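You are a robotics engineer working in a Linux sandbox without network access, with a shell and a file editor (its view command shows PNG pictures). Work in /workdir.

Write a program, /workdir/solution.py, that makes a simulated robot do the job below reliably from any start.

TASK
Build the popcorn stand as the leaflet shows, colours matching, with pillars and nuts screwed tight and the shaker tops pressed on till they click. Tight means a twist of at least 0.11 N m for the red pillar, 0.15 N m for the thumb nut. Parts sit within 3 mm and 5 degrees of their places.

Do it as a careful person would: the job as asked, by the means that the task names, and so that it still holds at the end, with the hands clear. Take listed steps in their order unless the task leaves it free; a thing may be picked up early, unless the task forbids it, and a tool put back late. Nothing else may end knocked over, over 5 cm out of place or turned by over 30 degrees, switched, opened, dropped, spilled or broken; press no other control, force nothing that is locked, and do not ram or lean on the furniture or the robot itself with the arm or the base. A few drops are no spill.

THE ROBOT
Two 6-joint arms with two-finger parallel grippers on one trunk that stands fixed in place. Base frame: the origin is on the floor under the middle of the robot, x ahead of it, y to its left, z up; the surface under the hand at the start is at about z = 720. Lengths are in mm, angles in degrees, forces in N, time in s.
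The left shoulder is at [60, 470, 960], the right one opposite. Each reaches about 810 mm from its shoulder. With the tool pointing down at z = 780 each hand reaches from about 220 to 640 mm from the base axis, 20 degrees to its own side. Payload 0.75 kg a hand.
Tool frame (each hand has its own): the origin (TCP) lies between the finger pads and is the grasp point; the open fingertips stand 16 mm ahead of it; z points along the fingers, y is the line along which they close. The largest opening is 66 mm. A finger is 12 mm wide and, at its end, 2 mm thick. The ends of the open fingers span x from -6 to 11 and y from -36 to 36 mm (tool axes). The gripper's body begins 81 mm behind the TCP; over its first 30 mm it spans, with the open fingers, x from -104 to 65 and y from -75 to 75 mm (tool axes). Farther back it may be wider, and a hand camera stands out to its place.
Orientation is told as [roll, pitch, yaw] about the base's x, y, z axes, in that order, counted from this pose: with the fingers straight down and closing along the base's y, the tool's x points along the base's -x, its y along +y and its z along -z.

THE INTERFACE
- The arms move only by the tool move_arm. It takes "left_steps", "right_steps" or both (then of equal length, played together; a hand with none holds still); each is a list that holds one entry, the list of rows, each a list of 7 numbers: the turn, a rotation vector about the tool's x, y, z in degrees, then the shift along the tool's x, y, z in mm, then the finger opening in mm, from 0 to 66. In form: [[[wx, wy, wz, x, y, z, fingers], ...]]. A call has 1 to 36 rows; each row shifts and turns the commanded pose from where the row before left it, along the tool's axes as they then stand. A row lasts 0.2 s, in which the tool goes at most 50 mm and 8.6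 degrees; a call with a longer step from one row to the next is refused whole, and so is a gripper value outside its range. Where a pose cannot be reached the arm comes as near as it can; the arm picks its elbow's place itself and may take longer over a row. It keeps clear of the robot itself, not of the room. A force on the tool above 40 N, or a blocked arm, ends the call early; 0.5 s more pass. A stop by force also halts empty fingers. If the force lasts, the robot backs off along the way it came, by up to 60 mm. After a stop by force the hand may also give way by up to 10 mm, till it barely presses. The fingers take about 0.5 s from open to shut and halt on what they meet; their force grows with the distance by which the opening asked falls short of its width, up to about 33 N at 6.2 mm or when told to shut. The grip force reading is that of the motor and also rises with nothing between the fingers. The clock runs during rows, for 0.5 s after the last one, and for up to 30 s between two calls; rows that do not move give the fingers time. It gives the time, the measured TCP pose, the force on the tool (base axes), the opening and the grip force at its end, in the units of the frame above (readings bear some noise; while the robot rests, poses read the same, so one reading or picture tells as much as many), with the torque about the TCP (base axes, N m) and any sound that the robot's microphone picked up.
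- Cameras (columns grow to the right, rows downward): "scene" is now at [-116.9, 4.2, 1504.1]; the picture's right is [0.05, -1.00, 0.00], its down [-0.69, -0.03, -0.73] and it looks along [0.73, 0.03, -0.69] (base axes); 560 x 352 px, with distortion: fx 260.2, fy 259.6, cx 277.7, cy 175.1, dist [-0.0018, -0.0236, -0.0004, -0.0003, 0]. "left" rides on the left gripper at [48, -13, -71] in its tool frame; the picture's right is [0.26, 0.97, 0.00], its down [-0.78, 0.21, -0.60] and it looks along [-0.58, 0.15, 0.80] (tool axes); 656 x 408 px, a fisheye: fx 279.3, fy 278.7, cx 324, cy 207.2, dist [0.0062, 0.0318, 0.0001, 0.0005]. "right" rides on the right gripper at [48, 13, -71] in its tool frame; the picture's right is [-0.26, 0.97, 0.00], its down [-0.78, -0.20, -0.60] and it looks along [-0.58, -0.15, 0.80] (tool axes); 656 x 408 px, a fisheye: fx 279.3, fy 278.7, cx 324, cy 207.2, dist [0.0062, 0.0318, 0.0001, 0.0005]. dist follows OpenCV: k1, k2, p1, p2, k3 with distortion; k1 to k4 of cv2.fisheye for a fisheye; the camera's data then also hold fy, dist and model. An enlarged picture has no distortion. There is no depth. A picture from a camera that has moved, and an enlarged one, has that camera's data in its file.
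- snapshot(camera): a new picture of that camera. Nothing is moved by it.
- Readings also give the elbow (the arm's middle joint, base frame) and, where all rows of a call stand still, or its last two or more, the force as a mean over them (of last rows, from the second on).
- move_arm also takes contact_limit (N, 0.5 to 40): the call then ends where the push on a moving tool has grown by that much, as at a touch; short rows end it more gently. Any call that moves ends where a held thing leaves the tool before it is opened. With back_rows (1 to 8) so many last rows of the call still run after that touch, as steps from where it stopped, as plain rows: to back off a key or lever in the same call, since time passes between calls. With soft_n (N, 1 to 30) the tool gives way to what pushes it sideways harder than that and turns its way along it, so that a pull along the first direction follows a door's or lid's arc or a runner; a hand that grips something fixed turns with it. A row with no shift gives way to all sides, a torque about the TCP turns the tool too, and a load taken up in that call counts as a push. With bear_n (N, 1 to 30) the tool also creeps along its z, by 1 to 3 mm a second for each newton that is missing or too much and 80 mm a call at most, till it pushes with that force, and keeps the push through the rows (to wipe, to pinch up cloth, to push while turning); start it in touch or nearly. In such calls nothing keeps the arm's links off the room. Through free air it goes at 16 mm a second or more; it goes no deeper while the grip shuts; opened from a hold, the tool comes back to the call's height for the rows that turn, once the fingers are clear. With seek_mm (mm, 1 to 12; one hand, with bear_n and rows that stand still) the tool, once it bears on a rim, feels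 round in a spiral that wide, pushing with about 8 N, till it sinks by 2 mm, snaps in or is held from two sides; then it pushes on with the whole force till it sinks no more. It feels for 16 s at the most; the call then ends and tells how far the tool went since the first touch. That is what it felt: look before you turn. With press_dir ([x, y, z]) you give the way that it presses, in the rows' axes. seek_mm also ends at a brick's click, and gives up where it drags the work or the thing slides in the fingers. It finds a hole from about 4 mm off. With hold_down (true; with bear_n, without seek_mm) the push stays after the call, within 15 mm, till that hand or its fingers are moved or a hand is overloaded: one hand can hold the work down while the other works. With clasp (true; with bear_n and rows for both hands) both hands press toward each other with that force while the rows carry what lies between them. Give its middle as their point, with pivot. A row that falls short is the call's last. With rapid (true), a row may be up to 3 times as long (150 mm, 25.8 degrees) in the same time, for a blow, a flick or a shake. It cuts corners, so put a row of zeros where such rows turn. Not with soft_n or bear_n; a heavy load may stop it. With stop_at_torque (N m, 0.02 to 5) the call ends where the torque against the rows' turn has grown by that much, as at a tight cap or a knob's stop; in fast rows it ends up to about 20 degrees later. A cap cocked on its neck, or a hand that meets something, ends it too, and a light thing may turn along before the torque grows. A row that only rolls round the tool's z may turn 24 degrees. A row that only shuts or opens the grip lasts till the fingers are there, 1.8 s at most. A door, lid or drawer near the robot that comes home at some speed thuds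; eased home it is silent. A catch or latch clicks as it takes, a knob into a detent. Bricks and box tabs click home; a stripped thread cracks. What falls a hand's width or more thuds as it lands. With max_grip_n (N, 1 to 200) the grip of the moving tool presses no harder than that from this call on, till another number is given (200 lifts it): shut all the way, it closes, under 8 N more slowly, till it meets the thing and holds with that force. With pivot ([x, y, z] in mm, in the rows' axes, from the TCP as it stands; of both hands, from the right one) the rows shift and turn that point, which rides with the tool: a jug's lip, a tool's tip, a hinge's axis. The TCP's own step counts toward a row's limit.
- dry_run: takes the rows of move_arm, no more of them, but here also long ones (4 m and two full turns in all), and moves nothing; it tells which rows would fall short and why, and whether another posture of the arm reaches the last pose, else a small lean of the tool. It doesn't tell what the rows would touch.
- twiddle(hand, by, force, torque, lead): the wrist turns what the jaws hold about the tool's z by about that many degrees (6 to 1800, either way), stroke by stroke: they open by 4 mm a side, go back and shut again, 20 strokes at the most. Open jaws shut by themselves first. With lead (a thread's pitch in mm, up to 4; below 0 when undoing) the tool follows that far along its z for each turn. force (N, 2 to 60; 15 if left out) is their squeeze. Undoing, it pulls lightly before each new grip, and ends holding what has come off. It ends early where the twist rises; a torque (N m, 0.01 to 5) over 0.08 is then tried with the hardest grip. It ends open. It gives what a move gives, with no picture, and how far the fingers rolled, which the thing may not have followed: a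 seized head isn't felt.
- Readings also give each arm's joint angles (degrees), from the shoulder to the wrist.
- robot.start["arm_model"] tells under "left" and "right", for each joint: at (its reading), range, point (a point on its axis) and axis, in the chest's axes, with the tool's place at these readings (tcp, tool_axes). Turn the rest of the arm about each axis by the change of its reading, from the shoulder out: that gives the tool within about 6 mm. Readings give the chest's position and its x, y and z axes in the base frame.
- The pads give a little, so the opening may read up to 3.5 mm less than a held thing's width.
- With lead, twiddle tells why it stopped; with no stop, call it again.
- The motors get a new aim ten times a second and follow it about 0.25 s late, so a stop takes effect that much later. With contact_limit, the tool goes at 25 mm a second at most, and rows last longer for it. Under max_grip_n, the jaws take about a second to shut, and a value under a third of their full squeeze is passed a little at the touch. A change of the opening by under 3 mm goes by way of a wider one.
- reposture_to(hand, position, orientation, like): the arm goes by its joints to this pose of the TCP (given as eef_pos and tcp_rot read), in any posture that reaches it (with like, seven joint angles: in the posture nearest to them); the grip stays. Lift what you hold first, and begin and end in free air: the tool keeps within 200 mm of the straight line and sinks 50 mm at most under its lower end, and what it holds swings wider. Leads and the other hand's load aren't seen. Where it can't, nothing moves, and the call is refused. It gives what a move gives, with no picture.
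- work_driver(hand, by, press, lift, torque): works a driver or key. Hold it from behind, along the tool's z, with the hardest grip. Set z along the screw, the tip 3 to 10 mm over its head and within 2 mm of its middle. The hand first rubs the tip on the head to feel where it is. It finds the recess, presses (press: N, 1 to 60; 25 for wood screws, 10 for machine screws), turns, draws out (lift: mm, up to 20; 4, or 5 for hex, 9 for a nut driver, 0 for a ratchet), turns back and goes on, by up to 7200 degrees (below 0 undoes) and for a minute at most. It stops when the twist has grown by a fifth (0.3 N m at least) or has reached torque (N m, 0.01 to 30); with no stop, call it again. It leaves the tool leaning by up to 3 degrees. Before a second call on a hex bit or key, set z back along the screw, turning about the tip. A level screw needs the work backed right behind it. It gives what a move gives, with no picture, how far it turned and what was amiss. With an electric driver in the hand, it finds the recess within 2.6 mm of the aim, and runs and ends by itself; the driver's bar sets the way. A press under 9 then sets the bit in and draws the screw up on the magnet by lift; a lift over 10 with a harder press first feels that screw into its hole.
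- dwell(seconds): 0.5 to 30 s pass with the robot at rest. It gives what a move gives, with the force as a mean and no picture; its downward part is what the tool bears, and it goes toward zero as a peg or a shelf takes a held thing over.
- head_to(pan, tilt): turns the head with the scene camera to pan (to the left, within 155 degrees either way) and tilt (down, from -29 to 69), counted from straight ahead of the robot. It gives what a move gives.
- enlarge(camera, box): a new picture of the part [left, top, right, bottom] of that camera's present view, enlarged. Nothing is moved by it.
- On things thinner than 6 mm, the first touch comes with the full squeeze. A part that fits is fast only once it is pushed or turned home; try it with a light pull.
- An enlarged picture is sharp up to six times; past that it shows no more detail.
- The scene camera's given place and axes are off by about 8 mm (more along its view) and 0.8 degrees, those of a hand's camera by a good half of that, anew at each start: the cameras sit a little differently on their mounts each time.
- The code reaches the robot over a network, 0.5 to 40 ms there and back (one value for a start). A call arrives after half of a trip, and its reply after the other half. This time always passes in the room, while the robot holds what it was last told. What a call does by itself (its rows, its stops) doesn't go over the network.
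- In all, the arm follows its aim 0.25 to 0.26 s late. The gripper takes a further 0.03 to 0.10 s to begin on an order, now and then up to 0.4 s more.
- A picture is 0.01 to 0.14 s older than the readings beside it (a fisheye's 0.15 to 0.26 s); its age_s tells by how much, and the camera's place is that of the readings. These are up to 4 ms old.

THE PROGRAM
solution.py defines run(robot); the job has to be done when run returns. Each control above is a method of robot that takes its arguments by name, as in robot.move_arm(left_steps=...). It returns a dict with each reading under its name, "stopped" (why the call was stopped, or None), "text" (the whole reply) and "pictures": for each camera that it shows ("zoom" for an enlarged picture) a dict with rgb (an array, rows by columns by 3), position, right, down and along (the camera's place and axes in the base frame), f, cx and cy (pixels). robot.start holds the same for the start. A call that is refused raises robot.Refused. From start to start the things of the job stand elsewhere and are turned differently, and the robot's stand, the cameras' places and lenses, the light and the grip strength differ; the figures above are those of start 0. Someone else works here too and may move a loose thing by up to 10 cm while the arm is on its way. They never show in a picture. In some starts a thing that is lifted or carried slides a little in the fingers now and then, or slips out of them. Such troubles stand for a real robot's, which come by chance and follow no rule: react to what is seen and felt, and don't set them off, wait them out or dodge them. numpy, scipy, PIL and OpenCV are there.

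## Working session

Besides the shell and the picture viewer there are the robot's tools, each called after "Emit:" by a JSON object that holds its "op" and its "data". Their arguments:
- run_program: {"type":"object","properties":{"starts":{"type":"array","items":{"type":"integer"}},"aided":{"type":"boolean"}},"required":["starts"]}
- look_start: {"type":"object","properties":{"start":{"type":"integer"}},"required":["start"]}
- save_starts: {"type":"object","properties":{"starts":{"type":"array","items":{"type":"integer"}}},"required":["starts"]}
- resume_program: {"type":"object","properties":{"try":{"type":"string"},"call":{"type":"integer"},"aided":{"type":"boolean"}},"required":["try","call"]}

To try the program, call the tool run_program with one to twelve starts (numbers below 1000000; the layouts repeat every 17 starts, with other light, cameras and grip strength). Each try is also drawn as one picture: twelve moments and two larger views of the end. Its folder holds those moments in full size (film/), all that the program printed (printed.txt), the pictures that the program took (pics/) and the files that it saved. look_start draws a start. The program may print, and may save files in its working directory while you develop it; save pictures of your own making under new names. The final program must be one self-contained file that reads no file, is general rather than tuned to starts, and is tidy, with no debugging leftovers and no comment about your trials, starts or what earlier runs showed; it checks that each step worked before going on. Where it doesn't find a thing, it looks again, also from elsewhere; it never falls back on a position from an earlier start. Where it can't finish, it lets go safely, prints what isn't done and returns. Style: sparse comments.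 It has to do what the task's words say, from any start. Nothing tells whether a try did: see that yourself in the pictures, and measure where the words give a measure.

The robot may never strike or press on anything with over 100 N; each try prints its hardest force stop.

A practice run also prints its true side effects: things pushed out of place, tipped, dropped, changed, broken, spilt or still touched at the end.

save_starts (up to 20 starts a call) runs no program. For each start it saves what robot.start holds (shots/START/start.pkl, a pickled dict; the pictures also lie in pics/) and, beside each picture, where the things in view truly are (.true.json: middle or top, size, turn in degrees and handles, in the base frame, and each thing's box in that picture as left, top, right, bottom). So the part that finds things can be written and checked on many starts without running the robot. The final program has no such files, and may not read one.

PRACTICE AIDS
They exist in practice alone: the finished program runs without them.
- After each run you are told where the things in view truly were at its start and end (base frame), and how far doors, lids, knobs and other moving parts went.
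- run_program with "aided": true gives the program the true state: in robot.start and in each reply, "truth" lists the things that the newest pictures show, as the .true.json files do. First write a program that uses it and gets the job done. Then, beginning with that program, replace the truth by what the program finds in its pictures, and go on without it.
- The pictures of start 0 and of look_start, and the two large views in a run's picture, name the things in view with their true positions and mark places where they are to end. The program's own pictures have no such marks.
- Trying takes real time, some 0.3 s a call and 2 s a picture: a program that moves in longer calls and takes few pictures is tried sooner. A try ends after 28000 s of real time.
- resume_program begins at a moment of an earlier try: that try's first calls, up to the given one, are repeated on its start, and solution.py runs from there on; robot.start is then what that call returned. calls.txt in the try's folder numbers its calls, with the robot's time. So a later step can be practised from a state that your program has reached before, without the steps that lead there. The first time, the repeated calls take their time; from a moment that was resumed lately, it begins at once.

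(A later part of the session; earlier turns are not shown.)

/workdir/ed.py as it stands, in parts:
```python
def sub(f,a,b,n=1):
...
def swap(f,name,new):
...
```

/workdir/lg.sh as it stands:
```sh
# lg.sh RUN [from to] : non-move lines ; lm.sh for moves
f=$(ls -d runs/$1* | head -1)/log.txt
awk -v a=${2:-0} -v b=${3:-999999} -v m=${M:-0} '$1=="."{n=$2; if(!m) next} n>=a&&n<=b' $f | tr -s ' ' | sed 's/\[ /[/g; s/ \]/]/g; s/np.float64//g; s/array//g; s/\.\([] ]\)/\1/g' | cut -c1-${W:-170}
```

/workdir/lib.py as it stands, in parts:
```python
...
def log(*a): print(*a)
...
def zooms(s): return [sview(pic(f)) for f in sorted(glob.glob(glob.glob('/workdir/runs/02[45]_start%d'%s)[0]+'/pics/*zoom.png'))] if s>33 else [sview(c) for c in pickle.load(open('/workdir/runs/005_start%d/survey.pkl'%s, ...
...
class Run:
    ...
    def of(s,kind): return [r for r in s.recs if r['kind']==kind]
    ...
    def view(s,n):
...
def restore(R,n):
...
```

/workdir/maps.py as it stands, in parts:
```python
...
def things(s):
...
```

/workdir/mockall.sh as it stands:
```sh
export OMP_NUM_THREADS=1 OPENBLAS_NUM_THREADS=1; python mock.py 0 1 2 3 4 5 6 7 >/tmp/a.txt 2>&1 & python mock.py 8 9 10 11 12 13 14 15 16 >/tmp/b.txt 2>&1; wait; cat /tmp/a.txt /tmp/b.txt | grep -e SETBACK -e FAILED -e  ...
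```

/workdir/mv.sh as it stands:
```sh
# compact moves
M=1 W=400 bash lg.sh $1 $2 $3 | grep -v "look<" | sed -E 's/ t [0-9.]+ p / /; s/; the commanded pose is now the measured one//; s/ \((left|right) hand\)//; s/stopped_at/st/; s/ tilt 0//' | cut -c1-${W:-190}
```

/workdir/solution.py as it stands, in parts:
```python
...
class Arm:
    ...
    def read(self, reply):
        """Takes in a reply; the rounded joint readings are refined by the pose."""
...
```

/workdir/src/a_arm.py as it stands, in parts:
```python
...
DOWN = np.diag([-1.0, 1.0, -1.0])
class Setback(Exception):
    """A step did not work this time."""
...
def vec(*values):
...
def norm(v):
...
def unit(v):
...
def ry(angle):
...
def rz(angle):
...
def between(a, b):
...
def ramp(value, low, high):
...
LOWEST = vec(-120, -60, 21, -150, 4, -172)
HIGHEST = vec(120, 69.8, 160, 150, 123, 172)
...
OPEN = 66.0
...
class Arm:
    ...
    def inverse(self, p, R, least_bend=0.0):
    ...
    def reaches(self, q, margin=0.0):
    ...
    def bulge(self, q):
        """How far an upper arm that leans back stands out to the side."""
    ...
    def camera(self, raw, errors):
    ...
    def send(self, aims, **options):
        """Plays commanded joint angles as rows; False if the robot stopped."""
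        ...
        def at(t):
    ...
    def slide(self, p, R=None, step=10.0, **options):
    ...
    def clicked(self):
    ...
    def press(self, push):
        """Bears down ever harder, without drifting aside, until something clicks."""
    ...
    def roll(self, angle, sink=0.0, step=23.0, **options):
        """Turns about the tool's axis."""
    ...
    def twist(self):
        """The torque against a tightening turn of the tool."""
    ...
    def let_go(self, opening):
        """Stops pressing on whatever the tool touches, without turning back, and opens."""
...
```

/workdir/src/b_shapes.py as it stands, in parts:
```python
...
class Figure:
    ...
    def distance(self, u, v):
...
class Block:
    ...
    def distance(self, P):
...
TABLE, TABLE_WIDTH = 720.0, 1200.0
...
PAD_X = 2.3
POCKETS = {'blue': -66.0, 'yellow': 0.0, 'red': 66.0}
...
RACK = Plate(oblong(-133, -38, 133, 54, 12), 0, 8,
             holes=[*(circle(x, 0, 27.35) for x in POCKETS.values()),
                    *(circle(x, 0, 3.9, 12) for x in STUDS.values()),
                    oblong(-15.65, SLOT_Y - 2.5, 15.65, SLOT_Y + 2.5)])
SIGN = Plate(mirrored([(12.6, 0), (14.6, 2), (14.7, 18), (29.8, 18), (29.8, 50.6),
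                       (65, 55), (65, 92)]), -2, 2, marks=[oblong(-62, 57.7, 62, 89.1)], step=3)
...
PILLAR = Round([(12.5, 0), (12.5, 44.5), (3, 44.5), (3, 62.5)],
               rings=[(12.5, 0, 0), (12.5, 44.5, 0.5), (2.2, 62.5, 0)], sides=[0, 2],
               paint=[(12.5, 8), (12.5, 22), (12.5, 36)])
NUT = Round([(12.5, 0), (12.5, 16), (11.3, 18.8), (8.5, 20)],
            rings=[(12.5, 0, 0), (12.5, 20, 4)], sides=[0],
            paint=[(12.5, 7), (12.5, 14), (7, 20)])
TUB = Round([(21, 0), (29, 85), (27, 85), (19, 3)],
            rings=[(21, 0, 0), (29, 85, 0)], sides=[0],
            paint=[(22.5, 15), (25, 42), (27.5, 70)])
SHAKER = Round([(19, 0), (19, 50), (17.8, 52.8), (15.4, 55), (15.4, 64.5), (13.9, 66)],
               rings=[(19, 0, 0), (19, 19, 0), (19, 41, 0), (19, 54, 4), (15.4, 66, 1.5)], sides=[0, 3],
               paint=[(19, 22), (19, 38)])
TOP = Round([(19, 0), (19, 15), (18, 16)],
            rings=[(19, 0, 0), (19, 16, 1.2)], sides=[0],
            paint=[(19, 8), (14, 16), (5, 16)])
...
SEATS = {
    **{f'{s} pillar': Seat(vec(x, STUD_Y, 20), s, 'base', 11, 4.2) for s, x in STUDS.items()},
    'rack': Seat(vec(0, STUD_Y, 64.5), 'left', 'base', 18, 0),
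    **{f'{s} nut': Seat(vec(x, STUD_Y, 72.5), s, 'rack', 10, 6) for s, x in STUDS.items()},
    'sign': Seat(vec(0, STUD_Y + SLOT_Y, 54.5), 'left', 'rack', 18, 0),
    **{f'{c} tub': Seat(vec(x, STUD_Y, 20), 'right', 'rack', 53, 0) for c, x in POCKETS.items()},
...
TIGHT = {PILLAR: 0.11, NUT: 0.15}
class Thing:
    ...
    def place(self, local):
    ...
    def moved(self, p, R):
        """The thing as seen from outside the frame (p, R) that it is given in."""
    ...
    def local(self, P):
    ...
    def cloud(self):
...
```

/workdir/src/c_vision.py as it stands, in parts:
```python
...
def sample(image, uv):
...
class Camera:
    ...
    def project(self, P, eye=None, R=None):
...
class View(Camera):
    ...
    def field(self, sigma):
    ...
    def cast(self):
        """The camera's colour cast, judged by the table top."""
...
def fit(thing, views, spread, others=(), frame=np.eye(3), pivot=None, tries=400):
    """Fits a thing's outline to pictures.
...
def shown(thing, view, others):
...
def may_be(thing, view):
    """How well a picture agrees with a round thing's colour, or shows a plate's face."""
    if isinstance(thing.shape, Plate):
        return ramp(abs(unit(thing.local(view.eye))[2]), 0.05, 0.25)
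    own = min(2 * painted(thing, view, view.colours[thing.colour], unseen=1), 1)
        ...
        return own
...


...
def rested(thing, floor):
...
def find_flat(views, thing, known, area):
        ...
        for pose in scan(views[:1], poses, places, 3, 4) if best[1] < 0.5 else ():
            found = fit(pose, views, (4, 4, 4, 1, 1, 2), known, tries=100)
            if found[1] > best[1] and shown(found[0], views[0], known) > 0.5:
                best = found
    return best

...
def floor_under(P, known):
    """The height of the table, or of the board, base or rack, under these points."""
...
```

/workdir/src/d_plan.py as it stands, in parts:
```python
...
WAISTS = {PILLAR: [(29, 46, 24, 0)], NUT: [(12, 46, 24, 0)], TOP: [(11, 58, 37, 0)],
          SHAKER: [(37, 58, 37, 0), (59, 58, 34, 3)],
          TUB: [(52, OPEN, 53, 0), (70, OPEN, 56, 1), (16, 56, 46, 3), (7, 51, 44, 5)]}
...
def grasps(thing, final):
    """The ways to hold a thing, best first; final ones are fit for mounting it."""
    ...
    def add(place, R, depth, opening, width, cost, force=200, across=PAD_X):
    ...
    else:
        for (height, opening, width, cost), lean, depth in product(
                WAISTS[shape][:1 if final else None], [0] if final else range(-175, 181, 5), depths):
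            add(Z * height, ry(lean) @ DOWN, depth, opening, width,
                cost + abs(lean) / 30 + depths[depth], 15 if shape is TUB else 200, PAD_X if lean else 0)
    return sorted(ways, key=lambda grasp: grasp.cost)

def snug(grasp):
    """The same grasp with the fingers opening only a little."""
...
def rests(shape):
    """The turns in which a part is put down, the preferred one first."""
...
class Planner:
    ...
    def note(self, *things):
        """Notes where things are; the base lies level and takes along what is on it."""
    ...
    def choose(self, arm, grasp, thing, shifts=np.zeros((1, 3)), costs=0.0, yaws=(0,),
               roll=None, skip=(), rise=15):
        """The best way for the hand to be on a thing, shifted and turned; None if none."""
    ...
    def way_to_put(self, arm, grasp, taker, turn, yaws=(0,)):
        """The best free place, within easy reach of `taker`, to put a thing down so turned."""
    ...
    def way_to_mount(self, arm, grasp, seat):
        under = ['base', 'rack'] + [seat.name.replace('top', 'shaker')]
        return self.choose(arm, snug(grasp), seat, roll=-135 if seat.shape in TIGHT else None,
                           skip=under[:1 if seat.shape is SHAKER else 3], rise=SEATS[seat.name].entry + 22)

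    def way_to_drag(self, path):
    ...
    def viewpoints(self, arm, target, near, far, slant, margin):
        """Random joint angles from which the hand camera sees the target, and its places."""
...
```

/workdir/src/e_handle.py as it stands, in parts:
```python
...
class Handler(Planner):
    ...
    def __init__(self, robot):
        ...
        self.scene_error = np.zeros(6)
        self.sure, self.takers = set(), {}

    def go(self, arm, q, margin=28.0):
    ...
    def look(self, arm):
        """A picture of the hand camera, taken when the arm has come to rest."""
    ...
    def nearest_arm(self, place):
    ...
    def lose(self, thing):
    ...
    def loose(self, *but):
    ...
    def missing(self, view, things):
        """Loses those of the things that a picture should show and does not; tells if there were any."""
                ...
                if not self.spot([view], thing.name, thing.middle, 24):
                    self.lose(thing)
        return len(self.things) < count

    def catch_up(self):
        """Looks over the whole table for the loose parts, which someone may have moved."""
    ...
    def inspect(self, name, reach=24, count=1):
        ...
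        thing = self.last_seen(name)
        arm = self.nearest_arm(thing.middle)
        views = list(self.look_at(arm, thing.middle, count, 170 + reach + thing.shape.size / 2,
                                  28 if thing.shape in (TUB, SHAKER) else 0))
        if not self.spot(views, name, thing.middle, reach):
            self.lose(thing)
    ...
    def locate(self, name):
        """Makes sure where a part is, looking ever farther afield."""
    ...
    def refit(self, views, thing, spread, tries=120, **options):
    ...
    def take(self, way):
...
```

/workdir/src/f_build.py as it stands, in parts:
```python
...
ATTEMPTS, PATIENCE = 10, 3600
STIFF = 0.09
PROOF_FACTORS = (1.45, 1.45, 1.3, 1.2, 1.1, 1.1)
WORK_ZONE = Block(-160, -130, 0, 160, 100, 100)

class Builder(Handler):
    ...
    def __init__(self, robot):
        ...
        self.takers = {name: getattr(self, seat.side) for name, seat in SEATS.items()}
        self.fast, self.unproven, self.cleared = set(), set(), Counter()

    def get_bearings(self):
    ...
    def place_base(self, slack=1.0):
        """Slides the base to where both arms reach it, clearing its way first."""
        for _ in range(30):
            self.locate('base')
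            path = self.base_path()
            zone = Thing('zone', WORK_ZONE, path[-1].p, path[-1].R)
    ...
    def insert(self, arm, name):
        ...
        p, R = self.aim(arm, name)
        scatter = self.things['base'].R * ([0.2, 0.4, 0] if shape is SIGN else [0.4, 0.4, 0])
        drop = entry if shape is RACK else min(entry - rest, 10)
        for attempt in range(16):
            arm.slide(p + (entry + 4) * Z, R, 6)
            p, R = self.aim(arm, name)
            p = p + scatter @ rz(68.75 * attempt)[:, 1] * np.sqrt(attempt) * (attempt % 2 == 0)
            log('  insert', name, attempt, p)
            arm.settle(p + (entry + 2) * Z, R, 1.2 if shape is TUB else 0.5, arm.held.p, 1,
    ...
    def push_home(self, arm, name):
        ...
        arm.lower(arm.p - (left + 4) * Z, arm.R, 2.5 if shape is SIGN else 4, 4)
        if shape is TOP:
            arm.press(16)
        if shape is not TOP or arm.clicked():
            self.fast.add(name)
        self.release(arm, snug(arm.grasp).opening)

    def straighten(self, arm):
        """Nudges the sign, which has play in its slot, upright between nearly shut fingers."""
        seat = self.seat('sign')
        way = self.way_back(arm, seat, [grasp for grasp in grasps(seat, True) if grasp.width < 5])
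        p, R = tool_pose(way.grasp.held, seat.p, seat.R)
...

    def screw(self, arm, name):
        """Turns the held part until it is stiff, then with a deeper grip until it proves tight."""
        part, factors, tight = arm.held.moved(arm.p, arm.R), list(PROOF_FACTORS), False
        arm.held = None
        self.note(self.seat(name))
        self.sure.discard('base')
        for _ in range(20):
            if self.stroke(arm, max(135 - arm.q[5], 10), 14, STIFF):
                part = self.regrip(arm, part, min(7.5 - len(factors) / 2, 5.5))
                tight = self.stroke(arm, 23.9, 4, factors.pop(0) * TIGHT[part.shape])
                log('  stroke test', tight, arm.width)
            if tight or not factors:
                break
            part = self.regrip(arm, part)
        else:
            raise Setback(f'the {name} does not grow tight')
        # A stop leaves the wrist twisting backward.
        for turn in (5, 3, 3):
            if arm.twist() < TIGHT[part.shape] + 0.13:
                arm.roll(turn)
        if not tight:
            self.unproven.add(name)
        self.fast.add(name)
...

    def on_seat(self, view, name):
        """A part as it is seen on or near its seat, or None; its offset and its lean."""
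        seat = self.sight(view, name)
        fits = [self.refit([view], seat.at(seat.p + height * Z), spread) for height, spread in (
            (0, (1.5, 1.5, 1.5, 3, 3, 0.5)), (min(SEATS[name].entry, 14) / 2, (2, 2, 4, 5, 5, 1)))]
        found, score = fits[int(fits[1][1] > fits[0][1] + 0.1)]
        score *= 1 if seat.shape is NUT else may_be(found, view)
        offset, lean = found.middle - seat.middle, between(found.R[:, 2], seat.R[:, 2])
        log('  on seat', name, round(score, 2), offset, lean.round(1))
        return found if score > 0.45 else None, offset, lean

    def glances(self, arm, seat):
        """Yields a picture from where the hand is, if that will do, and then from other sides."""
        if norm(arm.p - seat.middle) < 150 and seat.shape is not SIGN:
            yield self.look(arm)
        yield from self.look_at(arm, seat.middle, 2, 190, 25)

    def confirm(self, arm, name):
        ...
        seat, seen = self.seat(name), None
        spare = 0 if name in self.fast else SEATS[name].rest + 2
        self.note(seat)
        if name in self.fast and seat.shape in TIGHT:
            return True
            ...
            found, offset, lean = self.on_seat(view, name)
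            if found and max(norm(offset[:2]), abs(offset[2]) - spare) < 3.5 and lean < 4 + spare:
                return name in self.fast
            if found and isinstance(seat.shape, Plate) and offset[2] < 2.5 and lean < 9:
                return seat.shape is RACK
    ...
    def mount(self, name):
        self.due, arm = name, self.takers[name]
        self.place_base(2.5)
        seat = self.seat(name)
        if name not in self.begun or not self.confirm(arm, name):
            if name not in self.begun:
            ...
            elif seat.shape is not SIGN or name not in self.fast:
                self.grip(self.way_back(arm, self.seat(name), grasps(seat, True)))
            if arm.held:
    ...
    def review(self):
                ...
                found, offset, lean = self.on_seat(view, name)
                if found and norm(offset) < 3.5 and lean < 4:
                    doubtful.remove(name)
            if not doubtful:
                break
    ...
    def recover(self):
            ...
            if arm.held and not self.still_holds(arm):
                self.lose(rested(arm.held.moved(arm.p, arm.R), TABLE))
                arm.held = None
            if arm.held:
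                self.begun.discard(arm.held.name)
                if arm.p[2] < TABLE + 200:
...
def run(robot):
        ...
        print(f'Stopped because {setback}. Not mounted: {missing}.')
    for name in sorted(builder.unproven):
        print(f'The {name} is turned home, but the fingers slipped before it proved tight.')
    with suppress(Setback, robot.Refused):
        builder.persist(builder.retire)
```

```bash
cd /workdir && python - <<'E'
from ed import *
sub('f','''STIFF = 0.09
PROOF_FACTORS = (1.45, 1.45, 1.3, 1.2, 1.1, 1.1)
''','''STIFF = 0.09
''')
swap('f','stroke','''
    def stroke(self, arm):
        """Turns the part in the fingers as far as the wrist goes; tells whether it grew stiff."""
        turn = max(135 - arm.q[5], 10)
        if not arm.roll(turn, turn / 360, 14, stop_at_torque=STIFF) and 'torque' not in arm.stopped:
            raise Setback(arm.stopped)
        return bool(arm.stopped)

    def tighten(self, arm, shape):
        """Turns on in small steps, till well past the torque asked for; tells if that was felt."""
        start, twists, most = arm.p, [0, 0, 0], 0
        for _ in range(18 if shape is NUT else 9):
            if not arm.roll(5) or norm(arm.p - start) > 9:
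                break
            twists.append(arm.twist())
            most = max(most, np.mean(twists[-4:]) / TIGHT[shape])
            if most > 2.4:
                break
        log('  stroke', np.int32(vec(*twists[3:]) * 100), 'T', round(most, 1))
        return most > 1.45
''')
swap('f','screw','''
    def screw(self, arm, name):
        """Turns the held part until it is stiff, then with a deeper grip until it proves tight."""
        part, tight, proofs = arm.held.moved(arm.p, arm.R), False, 0
        arm.held = None
        self.note(self.seat(name))
        self.sure.discard('base')
        for _ in range(20):
            if self.stroke(arm):
                part = self.regrip(arm, part, min(4.5 + proofs / 2, 5.5))
                tight, proofs = self.tighten(arm, part.shape), proofs + 1
            if tight or proofs == 6:
                break
            part = self.regrip(arm, part)
        else:
            raise Setback(f'the {name} does not grow tight')
        if not tight:
            self.unproven[name] = 'the fingers slipped before it proved tight'
        self.fast.add(name)
        arm.let_go(snug(arm.grasp).opening)
        self.withdraw(arm)
''')
sub('f','''        self.fast, self.unproven, self.cleared = set(), set(), Counter()
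''','''        self.fast, self.unproven = set(), {}
        self.cleared, self.pressed = Counter(), Counter()
''')
sub('f','''    for name in sorted(builder.unproven):
        print(f'The {name} is turned home, but the fingers slipped before it proved tight.')
''','''    for name, doubt in builder.unproven.items():
        print(f'The {name} is in its place, but {doubt}.')
''')
sub('f','''        if shape is TOP:
            arm.press(16)
        if shape is not TOP or arm.clicked():
''','''        if shape is TOP:
            arm.press(16)
            self.pressed[name] += 1
            if self.pressed[name] > 3 and not arm.clicked():
                self.unproven[name] = 'no click was heard'
        if shape is not TOP or arm.clicked() or name in self.unproven:
''')
# sign insertion
sub('f','''        scatter = self.things['base'].R * ([0.2, 0.4, 0] if shape is SIGN else [0.4, 0.4, 0])
        drop = entry if shape is RACK else min(entry - rest, 10)
        for attempt in range(16):
            arm.slide(p + (entry + 4) * Z, R, 6)
            p, R = self.aim(arm, name)
            p = p + scatter @ rz(68.75 * attempt)[:, 1] * np.sqrt(attempt) * (attempt % 2 == 0)
''','''        # The sign, seen nearly edge on, seems farther back in the hand than it is.
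        bias, scatter = (0.9 * Y, vec(0.2, -0.75, 0)) if shape is SIGN else (0, vec(0.4, 0.4, 0))
        drop = entry if shape is RACK else min(entry - rest, 10)
        for attempt in range(20):
            arm.slide(p + (entry + 4) * Z, R, 6)
            p, R = self.aim(arm, name)
            spiral = rz(137.5 * attempt)[:, 1] * np.sqrt(attempt) * (attempt % 3 > 0)
            p = p + self.things['base'].R @ (bias + scatter * spiral)
''')
swap('f','on_seat','''
    def on_seat(self, view, name):
        """A part as it is seen on or near its seat, or None; its offset and its lean."""
        seat = self.sight(view, name)
        flat = isinstance(seat.shape, Plate)
        lean = 3 if flat else 0.7
        found, score = self.refit([view], seat, (1.5, 1.5, 1.5, lean, lean, 0.5))
        if flat or score < 0.7:
            high = seat.at(seat.p + min(SEATS[name].entry, 14) / 2 * Z)
            other, better = self.refit([view], high, (2, 2, 4, 5, 5, 1))
            found, score = (other, better) if better > score + 0.1 else (found, score)
        score *= may_be(found, view) if seat.shape in (TOP, PILLAR) else 1
        offset, lean = found.middle - seat.middle, between(found.R[:, 2], seat.R[:, 2])
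        log('  on seat', name, round(score, 2), offset, lean.round(1))
        return found if score > 0.45 else None, offset, lean
''')
sub('c','''    if isinstance(thing.shape, Plate):
        return ramp(abs(unit''','''    if not isinstance(thing.shape, Round):
        return ramp(abs(unit''')
sub('c','''            found = fit(pose, views, (4, 4, 4, 1, 1, 2), known, tries=100)
            if found[1] > best[1] and shown(found[0], views[0], known) > 0.5:
                best = found
''','''            found, score = fit(pose, views, (4, 4, 4, 1, 1, 2), known, tries=100)
            score *= max(may_be(found, view) for view in views)
            if score > best[1] and shown(found, views[0], known) > 0.5:
                best = found, score
''')
E
cat > tseat.py <<'E'
"""tseat.py RUN.. : replay on_seat offline for present and absent parts"""
from lib import *
import lib
lib.log=lib.log_fit=lambda *a:None
for run in sys.argv[1:]:
    R=Run(run); done=set()
    for r in R.of('fit'):
        if r['n'] in done or r['who'] not in('on_seat','<listcomp>'): continue
        done.add(r['n']); B=restore(R,r['n']-1); S=[s for s in R.of('state') if s['n']<r['n']][-1]; name=S['step'][-1]
        if name!='review' and name.split()[-1] not in('tub','shaker','top'): continue
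        g=[x for x in R.of('fit') if x['n']==r['n'] and x['who']=='sight'][0]; v=R.view(r['views'][-1]); order=list(SEATS)
        for A in B.arms: A.held=None
        todo=[(n,1) for n in order[6:]] if name=='review' else [(name,1)]+[(n,0) for n in order[order.index(name)+1:][:1]]
        for n,there in todo:
            B.begun=set(B.mounted)|{n,name}-{'review'}; B.note(*map(B.seat,B.begun)); B.note(g['thing']); out=[]
            lib.log=lambda *a: out.append(a)
            try: B.on_seat(v,n)
            except Setback as e: print(run,r['n'],n,'SB'); continue
            a=out[-1]; print(run,r['n'],n,there,a[2],round(norm(a[3][:2]),1),a[3][2].round(1),a[4],flush=True)
        if name=='review' and len(done)>40: break
E
export OMP_NUM_THREADS=1 OPENBLAS_NUM_THREADS=1; time (python tseat.py 041_start1024 041_start1026 041_start1027 041_start1035 > /tmp/s1.txt 2>&1 & python tseat.py 041_start1028 041_start1030 041_start1031 > /tmp/s2.txt 2>&1; wait); tail -3 /tmp/s1.txt
python - <<'E'
import numpy as np,collections
D=collections.defaultdict(list)
for l in [*open('/tmp/s1.txt'),*open('/tmp/s2.txt')]:
    w=l.split()
    if len(w)!=9: print(l.strip()); continue
    if w[0]=='041_start1035' and int(w[1])>1562: continue
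    v=list(map(float,w[5:])); D[w[3],w[4]].append(v)
    ok=v[0]>.45 and max(v[1],abs(v[2]))<3.5 and v[3]<4
    if ok!=int(w[4]): print(l.strip())
np.set_printoptions(precision=2,suppress=True,linewidth=200)
for k,v in sorted(D.items()):
    v=np.array(v); print(k,len(v))
    for n,c in list(zip(('score','xy','z','lean'),v.T))[:4 if k[1]=='1' else 1]: print('  ',n,np.percentile(c,[0,5,10,25,50,75,90,95,100]))
E
```

```text
041_start1035 1999 yellow top 0 0.49 4.3 -3.0 0.1
041_start1035 2029 blue top 1 0.73 1.0 1.6 0.3
041_start1035 2029 yellow top 0 0.51 4.1 -6.8 1.6
041_start1024 1808 red shaker 1 0.74 6.2 -3.0 17.5
041_start1024 1808 red top 1 0.62 7.9 -4.8 2.7
041_start1024 1811 blue shaker 1 0.0 0.0 0.0 0.0
041_start1024 1811 yellow top 1 0.88 0.2 2.7 9.6
041_start1024 1811 red top 1 0.69 4.7 -4.4 2.6
041_start1024 1814 yellow shaker 1 0.6 3.1 14.0 13.0
041_start1024 1817 blue top 0 0.92 0.9 -1.2 0.3
041_start1026 1669 yellow shaker 1 0.61 3.8 0.7 0.4
041_start1026 1669 red shaker 1 0.46 1.2 6.3 2.7
041_start1026 1672 red shaker 1 0.58 3.6 2.0 0.2
041_start1026 1675 blue shaker 1 0.32 3.3 2.5 0.3
041_start1026 1675 yellow shaker 1 0.38 1.6 13.7 13.7
041_start1026 1678 yellow tub 0 0.83 1.8 0.7 1.2
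041_start1027 1690 yellow shaker 1 0.68 4.5 -1.7 0.3
041_start1027 1690 red shaker 1 0.7 3.7 1.0 0.1
041_start1027 1697 yellow shaker 1 0.51 3.8 12.7 12.9
041_start1027 1700 red shaker 0 0.61 0.5 0.3 0.2
041_start1035 1556 blue top 1 0.8 0.5 1.0 7.8
041_start1035 1559 blue top 1 0.84 0.8 1.9 12.9
041_start1035 1562 blue top 1 0.88 0.5 2.9 7.4
041_start1028 1538 blue tub 1 0.77 1.9 0.7 4.0
041_start1028 2029 red shaker 1 0.66 6.9 -5.0 15.9
041_start1028 2029 red top 1 0.7 4.7 -2.2 3.1
041_start1028 2033 yellow shaker 1 0.48 5.0 4.1 0.4
041_start1028 2036 yellow shaker 1 0.41 2.7 0.3 0.3
041_start1028 2036 blue top 1 0.98 0.5 7.5 0.8
041_start1030 1669 blue shaker 1 0.5 3.3 7.6 6.6
041_start1031 2024 red shaker 1 0.63 5.2 -2.0 0.6
041_start1031 2024 red top 1 0.57 4.6 -2.4 4.2
041_start1031 2028 yellow tub 1 0.81 2.5 4.0 3.1
041_start1031 2028 yellow shaker 1 0.62 4.9 1.6 0.0
041_start1031 2034 yellow tub 0 0.91 0.1 -0.0 0.2
041_start1031 2037 yellow tub 0 0.93 0.3 1.3 0.2
('shaker', '0') 24
   score [0.   0.   0.   0.18 0.31 0.39 0.41 0.53 0.61]
('shaker', '1') 75
   score [0.   0.45 0.5  0.62 0.74 0.8  0.85 0.88 0.93]
   xy [0.   0.27 0.3  0.7  1.1  2.05 3.76 4.93 6.9 ]
   z [-5.   -1.21 -0.26  0.05  0.3   1.6   2.36  6.69 14.  ]
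   lean [ 0.    0.    0.1   0.1   0.3   0.4   0.66 12.93 17.5 ]
('top', '0') 23
   score [0.01 0.02 0.02 0.04 0.53 0.58 0.67 0.71 0.92]
('top', '1') 72
   score [0.57 0.69 0.71 0.76 0.82 0.87 0.9  0.93 1.  ]
   xy [0.2 0.2 0.3 0.4 0.6 0.9 1.2 2.9 7.9]
   z [-4.8  -1.7  -1.   -0.2   0.3   1.2   1.78  2.35  7.5 ]
   lean [ 0.    0.1   0.1   0.1   0.2   0.3   2.42  5.64 12.9 ]
('tub', '0') 17
   score [0.   0.13 0.18 0.29 0.34 0.37 0.86 0.91 0.93]
('tub', '1') 76
   score [0.63 0.67 0.69 0.77 0.83 0.9  0.94 0.96 0.99]
   xy [0.4  0.5  0.6  0.9  1.4  1.73 2.3  2.5  3.4 ]
   z [-1.6  -0.9  -0.8  -0.12  0.9   1.9   2.3   2.5   4.  ]
   lean [0.1  0.2  0.2  0.3  0.5  0.7  1.05 1.68 4.  ]
real	2m7.094s
user	3m15.232s
sys	0m3.007s
```

```bash
cd /workdir && python - <<'E'
from ed import *
sub('f','''        offset, lean = found.middle - seat.middle, between(found.R[:, 2], seat.R[:, 2])
        log('  on seat', name, round(score, 2), offset, lean.round(1))
''','''        # A top is too low to show a lean.
        lean = between(found.R[:, 2], seat.R[:, 2]) * (seat.shape is not TOP)
        offset = found.middle - seat.middle
        log('  on seat', name, round(score, 2), offset, lean.round(1))
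''')
sub('f','''            if found and max(norm(offset[:2]), abs(offset[2]) - spare) < 3.5 and lean < 4 + spare:
                return name in self.fast
''','''            if found and max(norm(offset[:2]), abs(offset[2]) - spare) < within and lean < 4 + spare:
                return name in self.fast
''')
sub('f','''        spare = 0 if name in self.fast else SEATS[name].rest + 2
''','''        spare = 0 if name in self.fast else SEATS[name].rest + 2
        within = 6 if name in self.fast and seat.shape is TOP else 3.5
''')
sub('f','''                if found and norm(offset) < 3.5 and lean < 4:
                    doubtful.remove(name)
''','''                if found and (norm(offset) < 3.5 and lean < 4 or norm(offset) < 8 and name != 'sign'):
                    doubtful.remove(name)
''')
sub('f','''        self.place_base(2.5)
        seat = self.seat(name)
''','''        self.place_base(3.3)
        if not any(self.ways_to_mount(arm, self.seat(name))):
            self.place_base()
        seat = self.seat(name)
''')
swap('f','way_back','''
    def ways_to_mount(self, arm, seat, widest=OPEN):
        return filter(None, (self.way_to_mount(arm, grasp, seat)
                             for grasp in grasps(seat, True) if grasp.width < widest))

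    def way_back(self, arm, seat, widest=OPEN):
        """A way to hold a part that is in its place."""
        for way in self.ways_to_mount(arm, seat, widest):
            return way
        raise Setback(f'the place of the {seat.name} cannot be reached')
''')
sub('f',"self.way_back(arm, seat, [grasp for grasp in grasps(seat, True) if grasp.width < 5])","self.way_back(arm, seat, 5)")
sub('f',"self.way_back(arm, self.seat(name), grasps(seat, True))","self.way_back(arm, self.seat(name))")
swap('e','look_at','''
    def look_at(self, arm, target, count, distance, slant=0, axis=Z):
        """Yields pictures of a place, at about that slant to an axis and each from another side."""
        q, eyes = self.viewpoints(arm, target, distance, distance + 90, 0.4, 25)
        ways = unit(eyes - target)
        arm.opening = arm.opening if arm.held else OPEN
        cost = abs(between(ways, axis) - slant) / 20 + norm(eyes - target) / 60
        for _ in range(count):
            i = (cost + abs(q - arm.q).max(1) / 90).argmin()
            self.go(arm, q[i])
            yield self.look(arm)
            cost += np.maximum(30 - between(ways, ways[i]), 0) / 5
''')
E
export OMP_NUM_THREADS=1 OPENBLAS_NUM_THREADS=1; python - <<'E'
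from lib import *
for d in sorted(glob.glob('runs/04[01]*')):
    if '1013' in d: continue
    R=Run(d[5:]); out=[]
    for r in R.of('spot'):
        if r['thing'].name in('sign',):
            e=R.by[r['views'][0]['V']]['eye']; th=r['thing']; t=r['true']
            out.append('%d t%.0f %s s%.2f e%s'%(r['n'],th.tilt,unit(th.local(e)-th.shape.middle).round(2),r['score'],t and norm(r['found'].middle-t['centre']).round()))
    print(d[5:],' | '.join(out[:4]))
E
```

```text
040_start1005 788 t91 [-0.07  1.   -0.03] s0.99 e12.0
040_start1006 763 t91 [-0.08  1.    0.01] s0.80 e5.0 | 1134 t0 [0.02 0.03 1.  ] s0.83 e6.0
040_start1008 830 t91 [-0.07  0.99  0.11] s0.70 e9.0
040_start1009 
040_start1016 908 t91 [-0.02  1.    0.08] s0.82 e4.0
040_start1017 795 t91 [-0.13  0.99  0.06] s0.62 e10.0
040_start1018 1310 t91 [-0.09  0.99  0.08] s0.93 e17.0 | 1348 t0 [-0.01 -0.04  1.  ] s0.88 e8.0 | 1359 t0 [0.04 0.04 1.  ] s0.97 e8.0 | 1370 t1 [-0.07 -0.02  1.  ] s0.97 e8.0
040_start1019 981 t91 [-0.12  0.99  0.11] s0.85 e4.0
041_start1023 891 t91 [-0.01  1.   -0.02] s0.97 e84.0
041_start1024 421 t91 [-0.1   0.99  0.05] s0.69 e9.0 | 1215 t0 [ 0.   -0.08  1.  ] s0.96 e6.0
041_start1026 813 t91 [-0.07  0.99  0.08] s0.66 e9.0 | 1091 t0 [0.01 0.03 1.  ] s0.93 e4.0
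041_start1027 1126 t91 [0.04 0.99 0.11] s0.79 e5.0
041_start1028 1076 t91 [-0.12  0.99  0.09] s0.72 e16.0 | 1286 t0 [0.03 0.02 1.  ] s0.94 e4.0
041_start1030 1076 t91 [-0.03  1.   -0.  ] s0.88 e3.0
041_start1031 1478 t91 [0.03 0.99 0.11] s0.75 e6.0
041_start1035 1058 t91 [-0.02  1.    0.01] s0.72 e8.0
```

```bash
cd /workdir && python - <<'E'
from ed import *
sub('e','''        arm = self.nearest_arm(thing.middle)
        views = list(self.look_at(arm, thing.middle, count, 170 + reach + thing.shape.size / 2,
                                  28 if thing.shape in (TUB, SHAKER) else 0))
''','''        slant = 28 if thing.shape in (TUB, SHAKER) else 0
        axis = Z + 0.8 * thing.R[:, 2] * (thing.shape is SIGN)
        views = list(self.look_at(self.nearest_arm(thing.middle), thing.middle, count,
                                  170 + reach + thing.shape.size / 2, slant, axis))
''')
sub('e','''        self.sure, self.takers = set(), {}
''','''        self.sure, self.astray, self.takers = set(), set(), {}
''')
sub('e','''                self.lose(thing)
                raise Setback(f'the {thing.name} is no longer where it was')
''','''                self.lose(thing)
                self.astray.add(thing.name)
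                raise Setback(f'the {thing.name} is no longer where it was')
''')
sub('f','''                self.lose(rested(arm.held.moved(arm.p, arm.R), TABLE))
                arm.held = None
''','''                self.lose(rested(arm.held.moved(arm.p, arm.R), TABLE))
                self.astray.add(arm.held.name)
                arm.held = None
''')
sub('f','''        for _ in range(30):
            self.locate('base')
''','''        while self.astray:
            self.begun -= self.astray
            self.locate(self.astray.pop())
        for _ in range(30):
            self.locate('base')
''')
E
grep -n "begun" src/*.py | grep -v dbg
```

```text
src/d_plan.py:96:        self.begun, self.mounted = set(), set()
src/d_plan.py:105:                self.note(*map(self.seat, self.begun & set(self.things)))
src/e_handle.py:131:        return [thing for thing in self.others(*self.begun, *but) if isinstance(thing.shape, Round)]
src/e_handle.py:147:            if part.name not in {*self.things, *self.begun, *(load.name for load in self.loads())}:
src/e_handle.py:233:            spread = leeway(thing, [] if thing.name in self.begun else self.others(), shift)
src/f_build.py:57:            self.begun -= self.astray
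src/f_build.py:127:        self.begun.add(name)
src/f_build.py:271:        self.begun.discard(name)
src/f_build.py:293:        if name not in self.begun or not self.confirm(arm, name):
src/f_build.py:294:            if name not in self.begun:
src/f_build.py:330:                self.begun.discard(arm.held.name)
```

```bash
cd /workdir && python - <<'E'
from ed import *
sub('f','''        while self.astray:
            self.begun -= self.astray
''','''        self.astray -= self.begun
        while self.astray:
''')
E
export OMP_NUM_THREADS=1 OPENBLAS_NUM_THREADS=1; W=170 bash mv.sh 041_start1035 1465 1473;  W=170 bash mv.sh 041_start1031 1634 1643; time bash mockall.sh
```

```text
  1466 r travel<go 19 [577.4 -298.6 888.9] z [25.6 -1.5] q6 -65 F [1.9 0.5 3.7] T [-0.05 0.17 -0.08] w 65.7 0.2 
 fit 1468 spot red shaker 0.69 d [-0 1.9 0.2] r [1.4 3.3 -0] ERR [8.3 5.4 -0.1]
 spot 1468 red shaker 0.69 [622.4 -280.6 762.2] ERR [8.4 5.4 0.2] tilt 0
 fit 1468 spot red top 0.81 d [-0.4 1.2 1.5] r [0.3 -0.1 -0] ERR [8 3.6 2.5]
 spot 1468 red top 0.81 [506 -318.4 739.5] tilt 1 ERR [8 3.6 2.5]
  1469 r travel<go 10 [625.7 -279.4 846.2] z [1.2 0.5] q6 -62 F [0.1 -0.1 2.6] T [-0.01 -0.2 0.01] w 65.7 0.1 
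 fit 1472 grip red shaker 0.70 d [2.8 1.1 -0.9] r [-0.6 2 -0] ERR [11.2 6.5 -0.6]
SETBACK 1472 a place is out of reach
STEP 1472 t 1632.8 real 2738 mount red shaker
  1634 r withdraw<release 6 [460.8 -288 840.7] z [0.3 -0.8] q6 85 F [0.9 0.4 -5.5] T [0.04 -0.23 0.02] w 65.8 0.1 
 shift yellow tub ('right', (12.9), ([610., -380., 772]), 0)
  1635 r travel<go 23 [736 -323.1 836.1] z [46.2 16.3] q6 -101 F [-6.8 -1.9 6.1] T [-0.2 0 -0.15] w 65.8 0.0 
 fit 1637 grip yellow tub 0.70 d [5 2.5 -0.3] r [0.3 -1.4 -0] ERR [9.1 2.5 -0.3]
  1638 r slide<grip 3 [766.7 -306.3 816.4] z [46.7 16.9] q6 -77 F [-7.5 -1.6 6.6] T [0.09 0.09 0.18] w 65.8 0.1 
 fit 1641 grip yellow tub 0.65 d [1.9 -1.4 -0.2] r [0.5 -0.5 -0] ERR [11.1 1.2 -0.5]
  1642 r fingers<grip 2 [767.9 -306.3 816.8] z [46.7 16.9] q6 -76 F [-4.4 0.3 6] T [0.07 0.03 0.18] w 65.8 0.0 
SETBACK 1642 a place is out of reach
STEP 1642 t 1715.0 real 3067 mount yellow tub
L 0 cpu 59 robot 586
L 1 cpu 29 robot 592
L 2 cpu 34 robot 612
L 3 cpu 31 robot 657
L 4 cpu 53 robot 703
L 5 cpu 28 robot 618
 UNREACH travel None -8. 71. 23. -13. 109. -8.
L 6 cpu 21 robot 596
L 7 cpu 31 robot 612
L 8 cpu 80 robot 552
 SETBACK the blue top cannot be reached mount>fetch>shift>make_room 
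 FAILED
L 9 cpu 31 robot 627
 UNREACH withdraw None -5. 71. 30. 35. 124. 43.
L 10 cpu 24 robot 616
L 11 cpu 26 robot 602
L 12 cpu 43 robot 627
L 13 cpu 35 robot 667
L 14 cpu 19 robot 556
L 15 cpu 36 robot 611
L 16 cpu 31 robot 609
real	5m49.663s
user	10m11.509s
sys	0m2.147s
```

```bash
cd /workdir && cat > lint.py <<'E'
import ast,builtins,symtable,re,collections
src=open('solution.py').read(); T=ast.parse(src); top=symtable.symtable(src,'s','exec')
G={s.get_name() for s in top.get_symbols() if s.is_assigned() or s.is_imported() or s.is_namespace()}|set(dir(builtins))
def walk(t):
    for s in t.get_symbols():
        if s.is_global() and s.get_name() not in G: print('undefined',t.get_name(),s.get_name())
    for c in t.get_children(): walk(c)
walk(top)
loads=collections.Counter([n.id for n in ast.walk(T) if isinstance(n,ast.Name) and isinstance(n.ctx,ast.Load)]+[n.attr for n in ast.walk(T) if isinstance(n,ast.Attribute) and isinstance(n.ctx,ast.Load)])
defs=set()
for n in ast.walk(T):
    if isinstance(n,(ast.FunctionDef,ast.ClassDef)):
        defs.add(n.name)
        if not loads[n.name] and not n.name.startswith('__'): print('unused def',n.name)
    if isinstance(n,ast.Attribute) and isinstance(n.ctx,ast.Store):
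        defs.add(n.attr)
        if not loads[n.attr]: print('unused attr',n.attr)
    if isinstance(n,ast.FunctionDef):
        L={x.id for x in ast.walk(n) if isinstance(x,ast.Name) and isinstance(x.ctx,ast.Load)}
        for x in ast.walk(n):
            k=x.id if isinstance(x,ast.Name) else x.arg if isinstance(x,ast.arg) else None
            if k and k not in L and k not in('_','self'): print('unused local',n.name,k)
for n in ast.walk(T):
    if isinstance(n,ast.Attribute) and isinstance(n.value,ast.Name) and n.value.id in('self','arm','builder') and n.attr not in defs: print('unknown attr',n.attr,n.lineno)
for g in G-set(dir(builtins)):
    if not loads[g]: print('unused global',g)
for i,l in enumerate(src.splitlines()):
    if len(l)>100: print(i+1,len(l),l)
E
python build.py final && python lint.py
```

```text
long lines [151, 263, 1153, 1276, 1286, 1297, 1301, 1335, 1488, 1495, 1821, 1917, 2058]
2092 lines
unused local find_fixtures score
unused def run
unused local find score
unused global run
151 105         return ((q > LOWEST + spare) & (q < HIGHEST - spare)).all(-1) & (self.bulge(q) < 55 - 2 * margin)
263 106         path = self.inverse(np.linspace(p, vec(*p[:2], height), int((height - p[2]) / 30) + 2)[1:], R, 12)
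331 101         return self.send(self.inverse(p + np.outer(t * sink, R[:, 2]), R @ rz(t * angle)), **options)
543 104                rings=[(19, 0, 0), (19, 19, 0), (19, 41, 0), (19, 54, 4), (15.4, 66, 1.5)], sides=[0, 3],
558 101     **{f'{c} shaker': Seat(vec(x, POCKET_Y, 12), 'right', 'base', 8, 0) for c, x in POCKETS.items()},
612 102                 near[near] = other.distance(points[near] + steps[..., None] * rays[near]).min(0) < 0.8
701 103         return sample(self.field(sigma), self.project(moved)).reshape(len(moved), -1) @ doubled.ravel()
732 101         red, blue = ((self.image[..., i] - float(self.cast[i])) / k for i, k in ((1, 2.5), (2, 1.5)))
870 102     """How much of a round thing's coloured surface shows that colour; `unseen` if none is in view."""
965 103                 free = all(min(other.distance(found.middle), norm(other.middle - found.middle) - 9) > 3
1151 101                 WAISTS[shape][:1 if final else None], [0] if final else range(-175, 181, 5), depths):
1153 105                 cost + abs(lean) / 30 + depths[depth], 15 if shape is TUB else 200, PAD_X if lean else 0)
1262 104         costs = np.maximum(70 - room, 0) / 20 + abs(reach - 400) / 300 + np.maximum(200 - aside, 0) / 50
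1275 101                 if take.cost + take.grasp.cost < best[0] - 0.7 and (direct or take.arm is not taker):
1276 106                     put = self.way_to_put(take.arm, take.grasp, taker if direct else take.arm, turn, yaws)
1286 107                            skip=under[:1 if seat.shape is SHAKER else 3], rise=SEATS[seat.name].entry + 22)
1297 105             options.append((way, 1 + np.cumprod(fine[1:] & (abs(np.diff(q, axis=0)).max(1) < 20)).sum()))
1301 105         return max(options, key=lambda option: option[1] + 5 * (option[1] == len(path)) - option[0].cost)
1335 108         fine = arm.reaches(q, 6) & (R[:, 2, 2] < -0.55) & (p[:, 2] > TABLE + 110 + margin) & (p[:, 0] > 250)
1450 101                 zooms.append(camera(self.robot.enlarge(camera='scene', box=box)['pictures']['zoom']))
1481 103             score *= max(may_be(found, view) * min(2 * shown(found, view, known), 1) for view in views)
1488 105             self.note(rested(found, max(floor_under(found.cloud, known).min(), found.cloud[:, 2].min())))
1495 105         """Loses those of the things that a picture should show and does not; tells if there were any."""
1514 101         near = [other for other in self.loose(thing.name) if norm(other.middle - thing.middle) < 190]
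1518 101                              or norm(self.things[old.name].middle - old.middle) > 10 for old in near)
1573 102         found, score = self.refit([view], thing, doubt * vec(1.2, 0.7, 1.2, rock, 2, rock), **options)
1670 103         turns = [] if held.shape is RACK else [*rests(held.shape), (arm.R @ held.R, range(0, 360, 30))]
1821 106         found, score = self.refit([view], guide, (1, 1, 0.5, 0.2, 0.2, 0.3), 0, pivot=guide.place(seat.p))
1917 110         part, score = max((self.refit([view], part, (shift, shift, 1, 0.5, 0.5, 0), 200) for shift in (1, 3)),
1979 101             if found and max(norm(offset[:2]), abs(offset[2]) - spare) < within and lean < 4 + spare:
2027 102                 if found and (norm(offset) < 3.5 and lean < 4 or norm(offset) < 8 and name != 'sign'):
2058 109                 if attempt == ATTEMPTS - 1 or attempt > 1 and max(arm.clock for arm in self.arms) > PATIENCE:
```

```bash
cd /workdir && cat runs/03[69]*/log.txt runs/04*/log.txt | grep "   found" | awk '{k=$2; if($3=="board")k=$2$3; s=$NF; if(!(k in m)||s<m[k])m[k]=s; t[k]+=s; n[k]++} END{for(k in m)print k,m[k],t[k]/n[k],n[k]}'
python - <<'E'
from ed import *
sub('a','''        return ((q > LOWEST + spare) & (q < HIGHEST - spare)).all(-1) & (self.bulge(q) < 55 - 2 * margin)
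''','''        within = ((q > LOWEST + spare) & (q < HIGHEST - spare)).all(-1)
        return within & (self.bulge(q) < 55 - 2 * margin)
''')
sub('a','''        path = self.inverse(np.linspace(p, vec(*p[:2], height), int((height - p[2]) / 30) + 2)[1:], R, 12)
''','''        places = np.linspace(p, vec(*p[:2], height), int((height - p[2]) / 30) + 2)
        path = self.inverse(places[1:], R, 12)
''')
sub('a','''        return self.send(self.inverse(p + np.outer(t * sink, R[:, 2]), R @ rz(t * angle)), **options)
''','''        aims = self.inverse(p + np.outer(t * sink, R[:, 2]), R @ rz(t * angle))
        return self.send(aims, **options)
''')
sub('b',''' (15.4, 66, 1.5)], sides=[0, 3],
               paint=''',''' (15.4, 66, 1.5)],
               sides=[0, 3], paint=''')
sub('b',"""'right', 'base', 8, 0) for c, x in POCKETS.items()},""","""'right', 'base', 8, 0)
       for c, x in POCKETS.items()},""")
sub('b','''                near[near] = other.distance(points[near] + steps[..., None] * rays[near]).min(0) < 0.8
''','''                passed = points[near] + steps[..., None] * rays[near]
                near[near] = other.distance(passed).min(0) < 0.8
''')
sub('c','''        return sample(self.field(sigma), self.project(moved)).reshape(len(moved), -1) @ doubled.ravel()
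''','''        flow = sample(self.field(sigma), self.project(moved))
        return flow.reshape(len(moved), -1) @ doubled.ravel()
''')
sub('c','''        red, blue = ((self.image[..., i] - float(self.cast[i])) / k for i, k in ((1, 2.5), (2, 1.5)))
''','''        red = (self.image[..., 1] - float(self.cast[1])) / 2.5
        blue = (self.image[..., 2] - float(self.cast[2])) / 1.5
''')
sub('c','''"""How much of a round thing's coloured surface shows that colour; `unseen` if none is in view."""''','''"""How much of a round thing's paint shows that colour; `unseen` if none is in view."""''')
sub('c','''                free = all(min(other.distance(found.middle), norm(other.middle - found.middle) - 9) > 3
                           for other in known)
''','''                free = all(other.distance(found.middle) > 3
                           and norm(other.middle - found.middle) > 12 for other in known)
''')
sub('d','''        for (height, opening, width, cost), lean, depth in product(
                WAISTS[shape][:1 if final else None], [0] if final else range(-175, 181, 5), depths):
            add(Z * height, ry(lean) @ DOWN, depth, opening, width,
                cost + abs(lean) / 30 + depths[depth], 15 if shape is TUB else 200, PAD_X if lean else 0)
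''','''        waists, leans = (WAISTS[shape][:1], [0]) if final else (WAISTS[shape], range(-175, 181, 5))
        force = 15 if shape is TUB else 200
        for (height, opening, width, cost), lean, depth in product(waists, leans, depths):
            add(Z * height, ry(lean) @ DOWN, depth, opening, width,
                cost + abs(lean) / 30 + depths[depth], force, PAD_X if lean else 0)
''')
sub('d','''        costs = np.maximum(70 - room, 0) / 20 + abs(reach - 400) / 300 + np.maximum(200 - aside, 0) / 50
''','''        costs = np.maximum(70 - room, 0) / 20 + np.maximum(200 - aside, 0) / 50
        costs += abs(reach - 400) / 300
''')
sub('d','''                if take.cost + take.grasp.cost < best[0] - 0.7 and (direct or take.arm is not taker):
                    put = self.way_to_put(take.arm, take.grasp, taker if direct else take.arm, turn, yaws)
''','''                user = taker if direct else take.arm
                if take.cost + take.grasp.cost < best[0] - 0.7 and (direct or user is not taker):
                    put = self.way_to_put(take.arm, take.grasp, user, turn, yaws)
''')
sub('d','''        under = ['base', 'rack'] + [seat.name.replace('top', 'shaker')]
        return self.choose(arm, snug(grasp), seat, roll=-135 if seat.shape in TIGHT else None,
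                           skip=under[:1 if seat.shape is SHAKER else 3], rise=SEATS[seat.name].entry + 22)
''','''        under = ['base', 'rack', seat.name.replace('top', 'shaker')]
        return self.choose(arm, snug(grasp), seat, roll=-135 if seat.shape in TIGHT else None,
                           skip=under[:1 if seat.shape is SHAKER else 3],
                           rise=SEATS[seat.name].entry + 22)
''')
sub('d','''            options.append((way, 1 + np.cumprod(fine[1:] & (abs(np.diff(q, axis=0)).max(1) < 20)).sum()))
        options = [option for option in options if option[1] > 1]
        if not options:
            raise Setback('the base cannot be reached')
        return max(options, key=lambda option: option[1] + 5 * (option[1] == len(path)) - option[0].cost)
''','''            count = 1 + np.cumprod(fine[1:] & (abs(np.diff(q, axis=0)).max(1) < 20)).sum()
            if count > 1:
                options.append((count + 5 * (count == len(path)) - way.cost, way, count))
        if not options:
            raise Setback('the base cannot be reached')
        return max(options, key=lambda option: option[0])[1:]
''')
sub('d','''        fine = arm.reaches(q, 6) & (R[:, 2, 2] < -0.55) & (p[:, 2] > TABLE + 110 + margin) & (p[:, 0] > 250)
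''','''        fine = arm.reaches(q, 6) & (R[:, 2, 2] < -0.55)
        fine &= (p[:, 2] > TABLE + 110 + margin) & (p[:, 0] > 250)
''')
sub('e','''                zooms.append(camera(self.robot.enlarge(camera='scene', box=box)['pictures']['zoom']))
''','''                reply = self.robot.enlarge(camera='scene', box=box)
                zooms.append(camera(reply['pictures']['zoom']))
''')
sub('e','''            score *= max(may_be(found, view) * min(2 * shown(found, view, known), 1) for view in views)
''','''            score *= max(may_be(found, view) * min(2 * shown(found, view, known), 1)
                         for view in views)
''')
sub('e','''            self.note(rested(found, max(floor_under(found.cloud, known).min(), found.cloud[:, 2].min())))
''','''            floor = floor_under(found.cloud, known).min()
            self.note(rested(found, max(floor, found.cloud[:, 2].min())))
''')
sub('e','''"""Loses those of the things that a picture should show and does not; tells if there were any."""''','''"""Loses the things that a picture should show and does not; tells if there were any."""''')
sub('e','''        near = [other for other in self.loose(thing.name) if norm(other.middle - thing.middle) < 190]
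        if moved := self.missing(view, near):
            self.catch_up()
        return moved and any(old.name not in self.things
                             or norm(self.things[old.name].middle - old.middle) > 10 for old in near)
''','''        near = [old for old in self.loose(thing.name) if norm(old.middle - thing.middle) < 190]
        if not self.missing(view, near):
            return False
        self.catch_up()
        return any(old.name not in self.things
                   or norm(self.things[old.name].middle - old.middle) > 10 for old in near)
''')
sub('e','''        found, score = self.refit([view], thing, doubt * vec(1.2, 0.7, 1.2, rock, 2, rock), **options)
        slid = False
''','''        spread, slid = doubt * vec(1.2, 0.7, 1.2, rock, 2, rock), False
        found, score = self.refit([view], thing, spread, **options)
''')
sub('e','''        turns = [] if held.shape is RACK else [*rests(held.shape), (arm.R @ held.R, range(0, 360, 30))]
''','''        as_held = arm.R @ held.R, range(0, 360, 30)
        turns = [] if held.shape is RACK else [*rests(held.shape), as_held]
''')
sub('f','''        found, score = self.refit([view], guide, (1, 1, 0.5, 0.2, 0.2, 0.3), 0, pivot=guide.place(seat.p))
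''','''        found, score = self.refit([view], guide, (1, 1, 0.5, 0.2, 0.2, 0.3), 0,
                                  pivot=guide.place(seat.p))
''')
sub('f','''        part, score = max((self.refit([view], part, (shift, shift, 1, 0.5, 0.5, 0), 200) for shift in (1, 3)),
                          key=lambda found: found[1])
''','''        fits = [self.refit([view], part, (shift, shift, 1, 0.5, 0.5, 0), 200) for shift in (1, 3)]
        part, score = max(fits, key=lambda found: found[1])
''')
sub('f','''            if found and max(norm(offset[:2]), abs(offset[2]) - spare) < within and lean < 4 + spare:
''','''            off = max(norm(offset[:2]), abs(offset[2]) - spare)
            if found and off < within and lean < 4 + spare:
''')
sub('f','''                if found and (norm(offset) < 3.5 and lean < 4 or norm(offset) < 8 and name != 'sign'):
''','''                placed = norm(offset) < 3.5 and lean < 4 if name == 'sign' else norm(offset) < 8
                if found and placed:
''')
sub('f','''                if attempt == ATTEMPTS - 1 or attempt > 1 and max(arm.clock for arm in self.arms) > PATIENCE:
''','''                late = max(arm.clock for arm in self.arms) > PATIENCE
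                if attempt == ATTEMPTS - 1 or attempt > 1 and late:
''')
E
python build.py final && python lint.py
```

```text
base 0.6990564069603541 0.93044 38
rightboard 0.54 0.771176 68
leaflet 0.63 0.823235 68
rack 0.85 0.925294 68
sign 0.53 0.770441 68
long lines []
2114 lines
unused local find_fixtures score
unused def run
unused local find score
unused global run
```

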